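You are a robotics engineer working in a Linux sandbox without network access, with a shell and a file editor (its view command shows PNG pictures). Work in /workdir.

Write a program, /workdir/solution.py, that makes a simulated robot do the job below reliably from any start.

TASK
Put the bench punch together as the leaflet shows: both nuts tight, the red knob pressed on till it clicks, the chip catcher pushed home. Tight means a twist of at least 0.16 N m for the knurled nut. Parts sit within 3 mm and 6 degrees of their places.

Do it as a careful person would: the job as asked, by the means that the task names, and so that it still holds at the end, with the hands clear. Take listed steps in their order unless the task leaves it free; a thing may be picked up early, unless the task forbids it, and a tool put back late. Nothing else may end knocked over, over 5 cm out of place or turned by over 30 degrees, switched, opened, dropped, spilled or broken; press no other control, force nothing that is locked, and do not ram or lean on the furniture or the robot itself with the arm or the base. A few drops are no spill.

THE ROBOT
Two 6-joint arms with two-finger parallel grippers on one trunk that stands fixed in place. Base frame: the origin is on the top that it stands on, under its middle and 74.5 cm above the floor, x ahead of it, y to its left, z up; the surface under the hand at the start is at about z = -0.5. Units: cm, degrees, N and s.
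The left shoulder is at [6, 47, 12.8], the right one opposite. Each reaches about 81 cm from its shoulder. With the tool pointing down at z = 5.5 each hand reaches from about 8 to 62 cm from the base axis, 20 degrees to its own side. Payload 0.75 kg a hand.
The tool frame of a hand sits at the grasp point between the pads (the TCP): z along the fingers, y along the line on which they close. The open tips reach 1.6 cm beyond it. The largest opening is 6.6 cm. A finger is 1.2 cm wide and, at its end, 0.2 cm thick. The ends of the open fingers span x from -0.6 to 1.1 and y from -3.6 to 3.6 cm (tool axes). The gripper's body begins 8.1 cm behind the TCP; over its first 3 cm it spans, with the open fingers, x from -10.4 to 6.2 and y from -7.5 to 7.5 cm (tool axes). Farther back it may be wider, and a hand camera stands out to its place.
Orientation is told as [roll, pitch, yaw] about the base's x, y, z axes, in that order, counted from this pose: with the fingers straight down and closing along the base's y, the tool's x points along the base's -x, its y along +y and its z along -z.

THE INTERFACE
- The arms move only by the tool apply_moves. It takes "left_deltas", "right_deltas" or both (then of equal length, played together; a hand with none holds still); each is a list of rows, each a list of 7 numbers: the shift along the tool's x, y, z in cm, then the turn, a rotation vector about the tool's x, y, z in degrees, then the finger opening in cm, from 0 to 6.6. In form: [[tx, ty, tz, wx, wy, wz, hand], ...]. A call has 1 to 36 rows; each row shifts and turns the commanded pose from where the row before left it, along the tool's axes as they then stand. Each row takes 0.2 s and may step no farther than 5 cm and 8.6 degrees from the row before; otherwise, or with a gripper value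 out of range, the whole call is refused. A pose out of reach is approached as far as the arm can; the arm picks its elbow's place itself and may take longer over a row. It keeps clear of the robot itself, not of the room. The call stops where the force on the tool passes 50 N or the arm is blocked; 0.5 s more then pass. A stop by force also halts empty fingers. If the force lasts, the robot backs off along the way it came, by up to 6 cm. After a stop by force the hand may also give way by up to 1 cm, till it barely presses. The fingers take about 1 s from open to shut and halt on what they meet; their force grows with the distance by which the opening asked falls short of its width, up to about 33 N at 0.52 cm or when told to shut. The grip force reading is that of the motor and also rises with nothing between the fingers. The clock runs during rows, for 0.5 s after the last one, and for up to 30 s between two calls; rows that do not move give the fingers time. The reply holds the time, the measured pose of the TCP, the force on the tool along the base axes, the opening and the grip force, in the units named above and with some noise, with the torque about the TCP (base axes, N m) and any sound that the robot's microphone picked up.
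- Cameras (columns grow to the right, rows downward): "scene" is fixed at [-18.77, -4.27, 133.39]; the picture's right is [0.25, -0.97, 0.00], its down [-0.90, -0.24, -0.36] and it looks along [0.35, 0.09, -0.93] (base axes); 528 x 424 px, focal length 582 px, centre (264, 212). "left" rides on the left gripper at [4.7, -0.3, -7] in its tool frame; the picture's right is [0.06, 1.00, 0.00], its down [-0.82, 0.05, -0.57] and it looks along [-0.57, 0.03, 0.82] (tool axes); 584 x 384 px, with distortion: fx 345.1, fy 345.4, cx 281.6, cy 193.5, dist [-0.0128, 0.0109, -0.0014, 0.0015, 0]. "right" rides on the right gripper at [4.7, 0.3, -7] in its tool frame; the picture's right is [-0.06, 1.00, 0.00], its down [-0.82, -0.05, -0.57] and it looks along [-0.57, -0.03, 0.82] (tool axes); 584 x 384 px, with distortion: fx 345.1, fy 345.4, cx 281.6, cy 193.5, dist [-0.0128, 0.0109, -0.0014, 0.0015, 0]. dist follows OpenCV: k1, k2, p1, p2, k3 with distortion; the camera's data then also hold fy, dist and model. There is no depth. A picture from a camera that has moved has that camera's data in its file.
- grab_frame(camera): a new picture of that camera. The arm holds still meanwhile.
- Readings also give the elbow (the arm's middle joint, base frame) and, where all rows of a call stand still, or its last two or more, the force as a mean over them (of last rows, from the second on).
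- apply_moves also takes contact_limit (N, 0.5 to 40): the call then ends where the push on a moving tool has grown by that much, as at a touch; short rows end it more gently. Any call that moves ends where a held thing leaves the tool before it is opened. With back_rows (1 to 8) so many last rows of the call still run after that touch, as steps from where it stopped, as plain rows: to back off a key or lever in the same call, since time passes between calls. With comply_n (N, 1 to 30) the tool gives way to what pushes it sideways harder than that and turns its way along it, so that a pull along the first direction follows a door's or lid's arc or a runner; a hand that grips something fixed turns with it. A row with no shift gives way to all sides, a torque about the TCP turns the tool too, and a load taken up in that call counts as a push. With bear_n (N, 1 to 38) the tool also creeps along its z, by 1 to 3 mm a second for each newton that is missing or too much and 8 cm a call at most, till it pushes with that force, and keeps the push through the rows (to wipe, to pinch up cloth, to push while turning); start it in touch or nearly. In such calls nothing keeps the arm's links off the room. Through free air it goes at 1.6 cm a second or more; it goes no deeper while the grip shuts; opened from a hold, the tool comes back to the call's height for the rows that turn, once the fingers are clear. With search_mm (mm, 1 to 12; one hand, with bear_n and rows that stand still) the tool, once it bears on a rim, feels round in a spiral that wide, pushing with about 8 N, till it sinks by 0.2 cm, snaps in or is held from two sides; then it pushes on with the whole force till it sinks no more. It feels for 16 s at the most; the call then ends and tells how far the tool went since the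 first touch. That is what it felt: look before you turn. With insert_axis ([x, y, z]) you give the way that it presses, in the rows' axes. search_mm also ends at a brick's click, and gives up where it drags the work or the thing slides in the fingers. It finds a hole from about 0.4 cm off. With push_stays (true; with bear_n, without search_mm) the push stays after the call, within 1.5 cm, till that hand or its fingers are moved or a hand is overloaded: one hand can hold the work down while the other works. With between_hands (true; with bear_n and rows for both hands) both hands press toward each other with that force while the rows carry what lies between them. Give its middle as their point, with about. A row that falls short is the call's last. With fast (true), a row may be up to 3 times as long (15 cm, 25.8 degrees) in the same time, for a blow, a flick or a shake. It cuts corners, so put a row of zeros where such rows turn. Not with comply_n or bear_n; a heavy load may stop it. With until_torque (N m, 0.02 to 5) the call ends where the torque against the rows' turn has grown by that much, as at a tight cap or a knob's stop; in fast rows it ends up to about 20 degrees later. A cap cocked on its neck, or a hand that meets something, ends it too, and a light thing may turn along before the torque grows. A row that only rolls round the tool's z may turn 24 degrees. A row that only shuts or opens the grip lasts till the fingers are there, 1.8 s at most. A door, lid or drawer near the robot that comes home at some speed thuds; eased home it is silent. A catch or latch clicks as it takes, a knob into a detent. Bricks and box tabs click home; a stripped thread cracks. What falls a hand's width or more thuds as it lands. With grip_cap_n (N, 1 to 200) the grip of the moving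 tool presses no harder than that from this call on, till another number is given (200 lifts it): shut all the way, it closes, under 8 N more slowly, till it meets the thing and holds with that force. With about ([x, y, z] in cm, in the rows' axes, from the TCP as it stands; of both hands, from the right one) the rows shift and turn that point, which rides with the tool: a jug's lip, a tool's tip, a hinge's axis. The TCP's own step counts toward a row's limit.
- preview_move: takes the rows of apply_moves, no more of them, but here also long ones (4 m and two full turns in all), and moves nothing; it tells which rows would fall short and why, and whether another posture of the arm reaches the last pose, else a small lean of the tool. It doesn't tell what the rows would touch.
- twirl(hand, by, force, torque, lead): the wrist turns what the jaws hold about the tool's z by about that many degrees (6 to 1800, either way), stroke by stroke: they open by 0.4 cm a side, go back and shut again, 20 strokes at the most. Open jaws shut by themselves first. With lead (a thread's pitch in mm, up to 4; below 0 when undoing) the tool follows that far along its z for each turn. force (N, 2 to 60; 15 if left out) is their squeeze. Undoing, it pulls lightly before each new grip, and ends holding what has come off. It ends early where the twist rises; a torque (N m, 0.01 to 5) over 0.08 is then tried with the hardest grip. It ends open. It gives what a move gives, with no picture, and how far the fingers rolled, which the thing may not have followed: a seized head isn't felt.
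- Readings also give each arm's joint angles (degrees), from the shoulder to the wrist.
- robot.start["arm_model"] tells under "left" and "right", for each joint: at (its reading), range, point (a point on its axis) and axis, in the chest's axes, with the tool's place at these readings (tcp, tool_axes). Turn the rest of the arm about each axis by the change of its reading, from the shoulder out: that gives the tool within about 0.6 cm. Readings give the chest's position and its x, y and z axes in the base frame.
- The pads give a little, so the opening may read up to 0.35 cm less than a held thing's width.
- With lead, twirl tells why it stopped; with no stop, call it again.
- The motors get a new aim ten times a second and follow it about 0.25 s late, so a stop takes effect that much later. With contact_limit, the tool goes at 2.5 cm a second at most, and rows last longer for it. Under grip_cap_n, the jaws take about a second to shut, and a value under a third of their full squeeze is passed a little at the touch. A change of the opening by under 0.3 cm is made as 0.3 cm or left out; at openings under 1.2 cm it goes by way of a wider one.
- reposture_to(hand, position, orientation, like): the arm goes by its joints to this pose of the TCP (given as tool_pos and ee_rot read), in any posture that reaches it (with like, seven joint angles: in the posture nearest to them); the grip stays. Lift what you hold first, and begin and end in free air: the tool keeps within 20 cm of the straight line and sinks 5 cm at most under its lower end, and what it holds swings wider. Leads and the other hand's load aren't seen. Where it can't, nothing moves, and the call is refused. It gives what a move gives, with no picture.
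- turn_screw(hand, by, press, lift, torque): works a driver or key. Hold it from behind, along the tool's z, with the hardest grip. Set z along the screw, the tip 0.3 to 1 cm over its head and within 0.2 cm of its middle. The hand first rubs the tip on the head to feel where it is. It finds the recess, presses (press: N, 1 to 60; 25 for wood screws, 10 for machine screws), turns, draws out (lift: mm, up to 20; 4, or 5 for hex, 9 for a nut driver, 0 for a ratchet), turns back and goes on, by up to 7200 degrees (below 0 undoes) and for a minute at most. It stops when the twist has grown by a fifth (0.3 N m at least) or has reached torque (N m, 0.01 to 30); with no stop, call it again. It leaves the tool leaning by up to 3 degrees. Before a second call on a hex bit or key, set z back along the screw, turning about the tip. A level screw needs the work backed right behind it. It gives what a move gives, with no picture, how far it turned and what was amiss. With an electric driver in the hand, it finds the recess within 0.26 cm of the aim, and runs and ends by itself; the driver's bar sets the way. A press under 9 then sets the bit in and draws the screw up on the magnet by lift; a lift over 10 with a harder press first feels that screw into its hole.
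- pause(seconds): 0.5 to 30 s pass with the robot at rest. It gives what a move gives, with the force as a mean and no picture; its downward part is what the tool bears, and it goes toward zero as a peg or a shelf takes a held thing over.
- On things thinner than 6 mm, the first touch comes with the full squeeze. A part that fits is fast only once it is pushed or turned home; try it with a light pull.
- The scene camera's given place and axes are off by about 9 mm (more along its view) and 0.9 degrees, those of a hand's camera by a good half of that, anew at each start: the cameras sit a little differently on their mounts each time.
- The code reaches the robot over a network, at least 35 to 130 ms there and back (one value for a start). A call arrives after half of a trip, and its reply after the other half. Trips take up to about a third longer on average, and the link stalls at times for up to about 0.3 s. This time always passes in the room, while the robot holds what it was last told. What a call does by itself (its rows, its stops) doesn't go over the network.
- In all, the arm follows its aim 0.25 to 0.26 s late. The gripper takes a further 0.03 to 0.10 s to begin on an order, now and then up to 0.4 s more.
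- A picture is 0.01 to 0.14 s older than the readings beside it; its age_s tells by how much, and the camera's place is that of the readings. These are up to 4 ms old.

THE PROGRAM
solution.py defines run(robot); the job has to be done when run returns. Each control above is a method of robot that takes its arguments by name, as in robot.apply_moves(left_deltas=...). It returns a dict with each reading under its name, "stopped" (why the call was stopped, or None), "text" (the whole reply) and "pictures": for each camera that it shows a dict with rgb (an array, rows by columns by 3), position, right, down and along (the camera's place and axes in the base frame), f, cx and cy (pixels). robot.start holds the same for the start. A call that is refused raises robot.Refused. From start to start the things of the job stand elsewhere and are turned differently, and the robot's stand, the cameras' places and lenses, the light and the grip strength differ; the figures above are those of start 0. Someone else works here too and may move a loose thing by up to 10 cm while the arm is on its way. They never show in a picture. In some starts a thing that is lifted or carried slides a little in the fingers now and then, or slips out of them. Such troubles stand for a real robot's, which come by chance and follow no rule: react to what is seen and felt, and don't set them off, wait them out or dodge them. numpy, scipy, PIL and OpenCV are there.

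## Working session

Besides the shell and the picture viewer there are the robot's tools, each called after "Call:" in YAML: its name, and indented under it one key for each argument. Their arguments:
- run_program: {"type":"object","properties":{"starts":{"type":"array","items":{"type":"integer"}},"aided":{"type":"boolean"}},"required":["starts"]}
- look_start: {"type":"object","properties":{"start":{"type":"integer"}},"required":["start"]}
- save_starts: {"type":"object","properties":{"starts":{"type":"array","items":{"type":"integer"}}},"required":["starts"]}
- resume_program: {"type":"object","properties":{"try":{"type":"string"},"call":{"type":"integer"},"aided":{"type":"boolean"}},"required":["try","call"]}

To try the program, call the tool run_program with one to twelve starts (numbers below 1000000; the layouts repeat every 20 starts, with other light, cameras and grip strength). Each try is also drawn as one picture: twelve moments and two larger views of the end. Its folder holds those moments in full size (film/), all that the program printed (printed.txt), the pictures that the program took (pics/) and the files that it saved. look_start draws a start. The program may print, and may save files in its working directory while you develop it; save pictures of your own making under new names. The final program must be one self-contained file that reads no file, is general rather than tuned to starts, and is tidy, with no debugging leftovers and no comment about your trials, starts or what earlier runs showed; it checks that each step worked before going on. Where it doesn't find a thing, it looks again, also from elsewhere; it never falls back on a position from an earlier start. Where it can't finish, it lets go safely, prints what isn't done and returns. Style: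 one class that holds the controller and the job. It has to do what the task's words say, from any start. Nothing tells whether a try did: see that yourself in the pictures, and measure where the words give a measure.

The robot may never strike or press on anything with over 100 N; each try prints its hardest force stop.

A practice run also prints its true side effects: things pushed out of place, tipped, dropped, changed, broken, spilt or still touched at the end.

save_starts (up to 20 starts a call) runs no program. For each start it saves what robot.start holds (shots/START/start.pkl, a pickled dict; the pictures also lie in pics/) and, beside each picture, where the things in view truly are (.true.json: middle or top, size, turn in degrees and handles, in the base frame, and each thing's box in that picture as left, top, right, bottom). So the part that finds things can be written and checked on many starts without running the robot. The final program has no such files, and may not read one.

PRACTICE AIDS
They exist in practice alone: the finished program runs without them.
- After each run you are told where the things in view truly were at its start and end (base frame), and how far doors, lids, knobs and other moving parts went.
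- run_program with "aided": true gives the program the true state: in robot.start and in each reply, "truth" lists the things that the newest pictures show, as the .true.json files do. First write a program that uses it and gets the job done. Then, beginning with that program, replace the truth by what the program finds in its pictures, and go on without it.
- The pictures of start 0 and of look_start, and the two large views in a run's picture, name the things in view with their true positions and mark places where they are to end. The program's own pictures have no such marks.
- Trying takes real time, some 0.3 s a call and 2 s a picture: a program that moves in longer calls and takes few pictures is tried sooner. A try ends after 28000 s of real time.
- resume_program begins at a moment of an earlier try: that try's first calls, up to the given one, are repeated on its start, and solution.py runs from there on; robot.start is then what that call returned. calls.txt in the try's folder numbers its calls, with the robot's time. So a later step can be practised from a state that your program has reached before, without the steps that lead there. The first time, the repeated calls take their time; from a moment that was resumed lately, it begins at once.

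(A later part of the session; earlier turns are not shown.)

View /workdir/tmp/a.png

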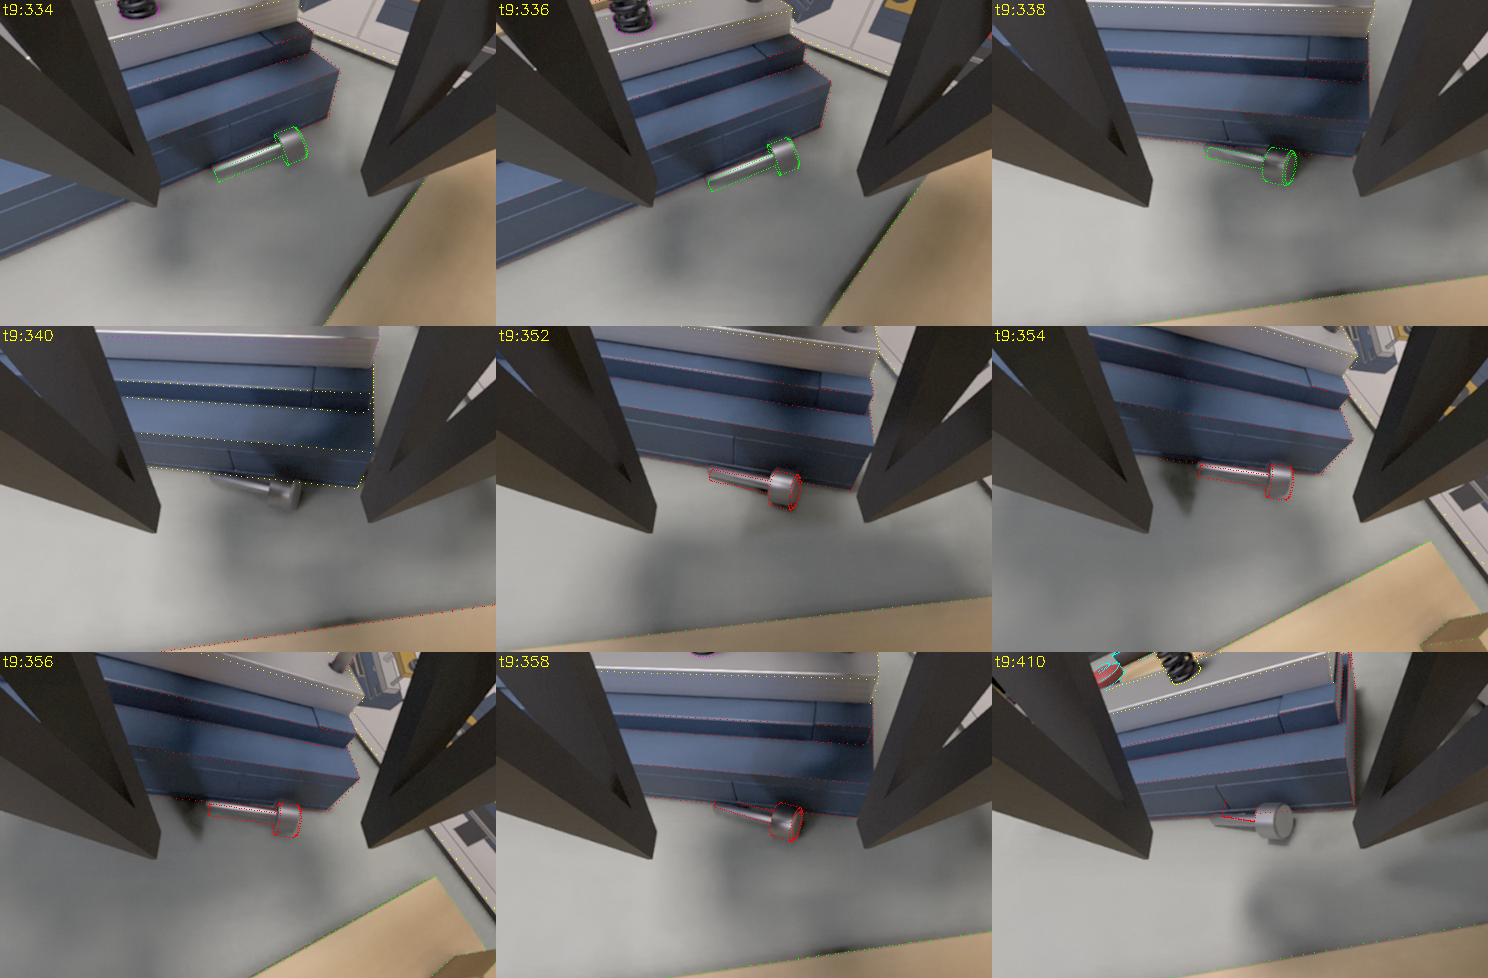

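```bash
cd /workdir && ls && wc -l src/*.py
```

```text
__pycache__
build.py
dev
mont.py
pics
runs
shots
solution.py
src
start0
tmp
    83 src/a_math.py
   245 src/b_edges.py
   102 src/c_arm.py
   124 src/d_parts.py
   268 src/f_move.py
   449 src/g_see.py
   210 src/h_hand.py
   384 src/i_job.py
  1865 total
```

```bash
cd /workdir && cat src/a_math.py src/c_arm.py src/d_parts.py
```

```text
"""Puts the bench punch together with two soft-jointed arms and their hand cameras.

The robot first learns the errors of its cameras and joints by looking at the punch's base from many sides, and finds
all parts by fitting their edges to its pictures. It then follows the leaflet: bushes, guide block, springs, cutter
pins, press bar, nuts, knob, chip catcher. Each part is looked at before it is taken, in the hand, and at its place;
a step that goes wrong is begun anew. Lengths are in cm, angles in degrees, forces in N.
"""
import itertools
from types import SimpleNamespace as Record

import cv2
import numpy as np
from numpy.linalg import inv, norm
from scipy.sparse.csgraph import dijkstra
from scipy.spatial.distance import cdist
from scipy.spatial.transform import Rotation

EX, EY, EZ = np.eye(3)
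DEG = np.pi / 180


# ---------------------------------------------------------------------------- poses (4 x 4, cm)

def frame(rotation=np.eye(3), position=(0, 0, 0)):
    pose = np.eye(4)
    pose[:3, :3], pose[:3, 3] = rotation, position
    return pose


def shift(*offset):
    return frame(position=np.hstack(offset))


def turn(axis, degrees):
    return frame(cv2.Rodrigues(np.asarray(axis, float) * degrees * DEG)[0])


def from_twist(twist):
    """Pose from a shift (cm) and a rotation vector (degrees)."""
    return frame(cv2.Rodrigues(np.asarray(twist[3:], float) * DEG)[0], twist[:3])


def to_twist(pose):
    return np.r_[pose[:3, 3], Rotation.from_matrix(pose[:3, :3]).as_rotvec(degrees=True)]


def adjoint(pose):
    """The matrix that takes a twist along a pose's own axes to the frame in which the pose is given."""
    rotation = pose[:3, :3]
    return np.block([[rotation, np.cross(pose[:3, 3], rotation.T).T * DEG], [np.zeros((3, 3)), rotation]])


def apply(pose, points):
    return np.asarray(points, float) @ pose[:3, :3].T + pose[:3, 3]


def unit(vectors):
    return vectors / np.maximum(norm(vectors, axis=-1, keepdims=True), 1e-9)


def angle_between(a, b):
    return np.arccos(np.clip(unit(a) @ unit(b), -1, 1)) / DEG


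def swing(a, b):
    """The smallest rotation that takes direction a to direction b."""
    axis = np.cross(unit(a), unit(b))
    if norm(axis) < 1e-9:
        axis = np.cross(a, [0.6, 0.8, 0.1])
    return turn(unit(axis), angle_between(a, b))


def about(point, motion):
    return shift(point) @ motion @ shift(-np.asarray(point, float))


def heading(vector):
    return np.arctan2(vector[1], vector[0]) / DEG


def blend(a, b, share):
    rotation = to_twist(inv(a) @ b)[3:] * share
    return frame(a[:3, :3] @ turn(rotation, 1)[:3, :3], a[:3, 3] + share * (b[:3, 3] - a[:3, 3]))


# ---------------------------------------------------------------------------- the arms

SIDES = {"left": 1, "right": -1}
FINGERS_DOWN = turn(EY, 180)
JOINT_AXES = (2, 1, 1, 2, 1, 2)
STIFFNESS = np.array([1.25, 4.2, 4.0, 0.9, 1.5, 0.35])        # N m for each degree that a joint lags its aim
FRICTION_LAG = np.array([0.27, 0.75, 0.4, 0.1, 0.1, 0.22])    # degrees of lag that friction alone holds
RUN_UP = np.array([0.25, 0.4, 0.4, 0.4, 0.4, 0.7])            # degrees that each joint turns to be sure of its lag
OPEN = 6.6
PADS = np.array([0.33, 0, 1.15])                              # where the fingertips hold a part, in the tool frame
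TIPS = np.array([0.38, 0, 1.55])
LEEWAY = 1.1                                                  # how much wider than a part the fingers open
TRAVEL_GAP, ARM_GAP = 2.6, 1.6
LIFT = 4.0 * EZ                                               # frees any part from its holder
REGRIP = 2.5                                                  # what setting a part down costs in a plan
STAND = make_shape(boxes=[(-14, 17, y - 10.5, y + 10.5, -2, 0) for y in (-47, 47)],
                   rods=[(0, 0, 5.8, -2, 3), (0, 0, 2.5, 0, 90),
                         *((6, y, radius, 0, top) for y in (-47, 47) for radius, top in ((10.3, 0.7), (9, 8), (6.2, 16)))])


def make_chain(start, hand):
    """Link lengths and joint ranges of one arm; the left arm's angles are counted like the right one's."""
    model = start["arm_model"][hand]
    points, used = np.array(model["point"]), [0, 1, 3, 4, 5, 6]
    upper = points[3] - points[1]
    return Record(shoulder=points[1] + start["chest position"], upper=norm(upper), fore=norm(points[5] - points[3]),
                  hand=norm(model["tcp"] - points[5]), crook=angle_between(upper, EZ) * np.sign(
                      upper[:2] @ (points[5] - points[1])[:2]) - model["at"][1],
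                  limits=np.array(model["range"])[used], used=used,
                  signs=np.where(np.array(JOINT_AXES) == 2, -SIDES[hand], 1))


def link_frames(chain, joints):
    """The frames of the six joints and, last, of the tool."""
    links = (chain.shoulder, (0, 0, 0), turn(EY, chain.crook)[:3, 2] * chain.upper, EZ * chain.fore, (0, 0, 0), (0, 0, 0))
    pose, frames = np.eye(4), []
    for link, axis, angle in zip(links, JOINT_AXES, joints):
        pose = pose @ frame(cv2.Rodrigues(np.eye(3)[axis] * angle * DEG)[0], link)
        frames.append(pose)
    return frames + [pose @ shift(0, 0, chain.hand)]


def forward(chain, joints):
    return link_frames(chain, joints)[-1]


def jacobian(chain, joints):
    """Shift (cm) and turn (rad) of the tool along the base axes for one radian of each joint."""
    *frames, tool = link_frames(chain, joints)
    axes = np.array([pose[:3, axis] for pose, axis in zip(frames, JOINT_AXES)])
    return np.c_[np.cross(axes, tool[:3, 3] - np.array(frames)[:, :3, 3]), axes].T


def inverse(chain, pose):
    """Joint angles, elbow up and wrist bent forward, for a pose of the tool; None beyond the arm's length."""
    wrist = pose[:3, 3] - chain.hand * pose[:3, 2] - chain.shoulder
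    span = norm(wrist)
    if not 3 < span < chain.upper + chain.fore - 0.05:
        return None
    raised = np.arccos((chain.upper ** 2 + span ** 2 - chain.fore ** 2) / (2 * chain.upper * span)) / DEG
    lowered = np.arccos((chain.fore ** 2 + span ** 2 - chain.upper ** 2) / (2 * chain.fore * span)) / DEG
    slope, waist = angle_between(wrist, EZ), heading(wrist)
    shoulder = slope - raised - chain.crook
    rest = (turn(EZ, waist) @ turn(EY, slope + lowered))[:3, :3].T @ pose[:3, :3]
    return np.array([waist, shoulder, slope + lowered - shoulder, heading(rest[:, 2]),
                     np.arccos(np.clip(rest[2, 2], -1, 1)) / DEG, heading([-rest[2, 0], rest[2, 1]])])


def finger_edges(width):
    """The edges of both fingers that the hand's own camera sees, in the tool frame."""
    lines = np.array([[(0.87, -0.01, 1.56), (-0.118, -0.01, 1.56)], [(-0.118, -0.015, 1.56), (-1.768, 0.446, -3)],
                      [(0.87, 0.2, 1.56), (1.466, 1.49, -1.4)]]) + EY * width / 2
    return Record(shape=make_shape(lines=np.vstack([lines, lines * [1, -1, 1]]), spacing=0.12))


def mask_fingers(view, camera_from_tool, width):
    blade = [(0.87, 0, 1.54), (-0.11, 0, 1.54), (0.87, 0.19, 1.54), (-2.3, 0.6, -4.5), (1.95, 2.56, -3.85),
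             (1.95, 0.55, -3.85), (-2.3, 3, -4.5)]
    for side in (-1, 1):
        root = list(itertools.product((-2.3, 2.45 - 0.15 * side), (1.5, 6), (-4.4, -4.8)))
        for corners in (blade, root):
            pixels = project(view, apply(camera_from_tool, (corners + EY * width / 2) * [1, side, 1]))
            hull = cv2.convexHull(np.round(pixels).astype(np.int32))
            cv2.fillConvexPoly(view.free, hull, 0)
            cv2.polylines(view.free, [hull], True, 0, 7)


def gripper_spheres(width, lens):
    """Spheres (x, y, z, radius) in the tool frame that cover the gripper; the finger ends come first."""
    spheres = []
    for z in (1.42, 1.05, 0.55, -0.1, -0.95, -2.0, -3.2, -4.6, -6.5):
        rise = 1.54 - max(z, -4.6)
        radius = min(0.1 + 0.17 * rise, 1.1)
        for x in np.linspace(radius - 0.11 - 0.363 * rise, 0.87 + 0.2 * rise + 0.8 * (z < -4) - radius, 3):
            spheres += [(x, side * (width / 2 + 0.1 * rise + radius), z, radius) for side in (-1, 1)]
    spheres += [(x, y, -9.3, 1.35) for x in (-1, 1) for y in np.linspace(-6.4, 6.4, 9)]
    spheres += [(*(lens + [0.5, 0, -0.7]), 1.3), (3.3, 0, -8.7, 1.0), (5.2, 0, -8.0, 1.1)]
    spheres += [(x, y, z, 2.2) for x, z in ((-9.7, -12.6), (-7.3, -13.6)) for y in (-1.5, 1.5)]
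    spheres += [(-0.7, 0, z, 3.6) for z in (-12.5, -16)] + [(0, 0, -20, 4.5)]
    return np.array(spheres)


# ---------------------------------------------------------------------------- the things on the bench
# Each thing's frame is in the middle of its underside, z up as the leaflet shows it. The base's slot faces -y.

POST_X, DIE_X = 10.2, 4.0
FLOOR_Z, ROOF_Z, DECK_Z, PEDESTAL_Z, POST_Z = 0.52, 2.52, 3.4, 4.49, 11.92
PAIR = (-1, 1)
ROUND = ("bush", "spring", "pin", "nut", "knob")
FLAT = ("bar", "guide", "catcher")
BOARDS = ("parts board", "bar board")
FIXTURES = ("base", *BOARDS)
SOLID = ("base", *FLAT, *ROUND)
ROUND_PARTS = 9
TIGHT, WRIST_FRICTION = 0.16, 0.12                            # N m
HOLD_DOWN = 28                                                # N on the base while the catcher goes in
TRIES = 6                                                     # of each step
SURE = 18                                                     # merit of a fit that leaves no doubt


def mirrored(x0, x1, *rest):
    return [(-x1, -x0, *rest), (x0, x1, *rest)]


SHAPES = {
    "base": make_shape(
        boxes=[(-11.8, 11.8, -5, 5, 0.22, FLOOR_Z), *mirrored(6.04, 11.8, -5, 5, 0.4, ROOF_Z),
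               *mirrored(5.65, 7, -3.95, 4.9, 0.4, ROOF_Z), (-7, 7, 3.5, 5, 0.4, ROOF_Z),
               (-11.8, 11.8, -2.98, 5, ROOF_Z, DECK_Z), (-10, 10, 1.36, 2.97, DECK_Z, PEDESTAL_Z),
               *mirrored(9.14, 11.54, -1.98, 2.97, DECK_Z, PEDESTAL_Z)],
        rods=[(s * POST_X, 0, 0.395, PEDESTAL_Z, POST_Z - 0.05) for s in PAIR],
        rings=[(s * DIE_X, 0, 0.76, DECK_Z) for s in PAIR]),
    "bush": make_shape(rods=[(0, 0, 0.67, 0, 0.82), (0, 0, 1.1, 0.8, 1.7)],
                       rings=[(0, 0, 0.31, 0), (0, 0, 0.31, 1.7)], spacing=0.13),
    "guide": make_shape(boxes=[(-11.39, 11.39, -1.79, 1.79, 0, 1.36)],
                        rods=[(s * DIE_X, 0, 0.45, 1.36, 1.8) for s in PAIR],
                        rings=[(s * x, 0, r, z) for s in PAIR for x, r, z in (
                            (POST_X, 0.42, 0), (POST_X, 0.42, 1.36), (DIE_X, 0.31, 0), (DIE_X, 0.31, 1.8))]),
    "spring": make_shape(rods=[(0, 0, 0.82, 0.08, 2.32)], rings=[(0, 0, 0.64, 0.08), (0, 0, 0.64, 2.32)], spacing=0.13),
    "pin": make_shape(rods=[(0, 0, 0.3, 0.08, 3.62), (0, 0, 0.85, 3.6, 4.6)], rings=[(0, 0, 0.75, 4.7)], spacing=0.13),
    "bar": make_shape(boxes=[(-11.38, 11.38, -1.99, 1.99, 0, 1.09)], rods=[(0, 0, 0.4, 1.09, 2.05)],
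                      rings=[(s * POST_X, 0, 0.44, z) for s in PAIR for z in (0, 1.09)]),
    "nut": make_shape(rods=[(0, 0, 0.81, 0, 0.42), (0, 0, 1.34, 0.4, 1.4)],
                      rings=[(0, 0, 0.43, 0), (0, 0, 0.43, 1.4)], spacing=0.13),
    "knob": make_shape(rods=[(0, 0, 1.11, 0, 1.35), (0, 0, 2.17, 1.33, 2.18)], rings=[(0, 0, 1.27, 2.7)], spacing=0.2),
    "catcher": make_shape(boxes=[(-5.4, 5.4, -2.15, 4.42, 0, 0.2), *mirrored(5.22, 5.4, -2.15, 4.42, 0, 1.8),
                                 (-5.4, 5.4, -2.15, -1.97, 0, 1.8), (-5.4, 5.4, 4.24, 4.42, 0, 1.8),
                                 (-1.18, 1.18, -4.45, -2.15, 0.25, 1.5)]),
    "parts board": make_shape(
        boxes=[(-8.48, 8.48, -13.48, 13.48, 0, 0.8), *mirrored(1.91, 5.09, -4.09, -0.91, 0.8, 1.68),
               *mirrored(2.11, 4.89, 8.11, 10.89, 0.8, 3.58)],
        rods=[(s * 3.5, 3.5, 0.4, 0.8, 1.9) for s in PAIR],
        rings=[(s * 3.5, y, r, z) for s in PAIR for y, r, z in ((-2.5, 0.76, 1.68), (9.5, 0.345, 3.58))], spacing=0.4),
    "bar board": make_shape(boxes=[(-12.48, 12.48, -13.48, 13.48, 0, 0.8), *mirrored(6.1, 6.9, 0.05, 4.65, 0.8, 1.78),
                                   *mirrored(6.1, 6.9, 7.65, 12.2, 0.8, 1.78)], spacing=0.4),
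    "leaflet": make_shape(boxes=[(-21, 21, 0, 29.7, -0.3, 0)], spacing=0.7),
}

# The ways in which a round part may come to rest: its tilt, and in how many directions that is tried.
RESTS = {
    "bush": ((0, 1), (30, 6), (62, 12), (90, 12), (120, 12), (150, 6), (180, 1)),
    "spring": ((0, 1), (30, 6), (62, 12), (90, 13)),
    "pin": ((0, 1), (66, 24), (82, 24), (97, 24), (180, 1)),
    "nut": ((0, 1), (25, 6), (50, 12), (90, 12), (125, 12), (155, 6), (180, 1)),
    "knob": ((0, 1), (28, 8), (54, 14), (90, 14), (150, 8), (180, 1)),
}

# Where the pads can hold each part, how wide it is there, and at which turns about its own z.
# Only the first hold serves to fit the part; the others serve to lay it down more handily.
HOLDS = {
    "base": [((0, 2.165, 4.15), 1.61, [0, 180])],
    "bush": [((0, 0, z), 2.18, [0]) for z in (1.32, 0.95)],
    "guide": [((x, 0, 0.7), 3.58, [0]) for x in (0, -2.2, 2.2)],
    "spring": [((0, 0, 1.3), 1.64, [0])],
    "pin": [((0, 0, z), 1.69, [0]) for z in (4.15, 3.8)],
    "bar": [((x, 0, 0.6), 3.98, [0]) for x in (0, -2.6, 2.6)],
    "nut": [((0, 0, z), 2.64, [0]) for z in (0.85, 0.55)],
    "knob": [((0, 0, z), 4.36, [0]) for z in (1.6, 1.4)],
    "catcher": [((0, -3.6, 0.95), 2.36, [90, 270]), ((0, 4.33, 1.0), 0.2, [0, 180]),
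                *(((s * 5.31, 0.8, 1.0), 0.2, [90, 270]) for s in PAIR)],
}

# The turns that leave a part looking the same.
SPINS = [turn(EZ, angle) for angle in range(0, 360, 15)]
SYMMETRIES = {**dict.fromkeys(ROUND, SPINS), "guide": SPINS[::12], "bar": SPINS[::12], "catcher": SPINS[:1],
              "spring": SPINS + [about(1.2 * EZ, turn(EY, 180)) @ spin for spin in SPINS]}

# The leaflet's steps: part, its place on the base, and where, seen from that place, it starts to fit.
# The catcher may at first be left short of its place, and taken the rest of the way with a new grip.
STEPS = [Record(kind=kind, seat=shift(place), entry=entry, short=entry * [0, 0.4, 0]) for kind, place, entry in (
    *(("bush", (s * DIE_X, 0, 2.6), 0.8 * EZ) for s in PAIR),
    ("guide", (0, 0, PEDESTAL_Z), (POST_Z - PEDESTAL_Z) * EZ),
    *(("spring", (s * DIE_X, 0, 5.9), 0.45 * EZ) for s in PAIR),
    *(("pin", (s * DIE_X, 0, 4.8), 1.5 * EZ) for s in PAIR),
    ("bar", (0, 0, 9.5), (POST_Z - 9.5) * EZ),
    *(("nut", (s * POST_X, 0, 10.7), (POST_Z - 10.7) * EZ) for s in PAIR),
    ("knob", (0, 0, 10.65), 0.9 * EZ),
    ("catcher", (0, -2.3, FLOOR_Z + 0.1), -7.1 * EY))]

# How deep a part has to be on its posts or in its slot to stay there when it is let go.
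CAUGHT_AT = {"guide": 0.4, "bar": 0.4, "nut": 0.15, "knob": 0.4, "catcher": 0.7}

# The places (x, y) that the left hand's camera looks at to see its half of the bench.
SURVEY = np.array([(15, 14), (28, 14), (41, 14), (41, 27), (28, 27), (15, 27), (20, 38), (30, 40), (41, 40)])
WIDE_SURVEY = np.array([(11, 30), (11, 10), (25, 5), (38, 5), (36, 20), (24, 22), (26, 37), (28, 52), (42, 48), (48, 35), (48, 20)])


def make_thing(kind, pose=None, merit=0):
    return Record(kind=kind, shape=SHAPES[kind], pose=pose, merit=merit, step=None)


def mating_spots(kind):
    """The spots of a part, in its own frame, that have to meet a post, a hole or the slot."""
    return np.outer(PAIR, EX) * POST_X if kind in ("guide", "bar") else np.zeros((1, 3))


def middle_of(thing):
    return apply(thing.pose, thing.shape.middle)


def resting(shape, attitude):
    """A shape in an attitude, with its middle over the origin and its lowest point at z = 0."""
    x, y, _ = apply(attitude, shape.middle)
    return shift(-x, -y, -apply(attitude, shape.points)[:, 2].min()) @ attitude
```

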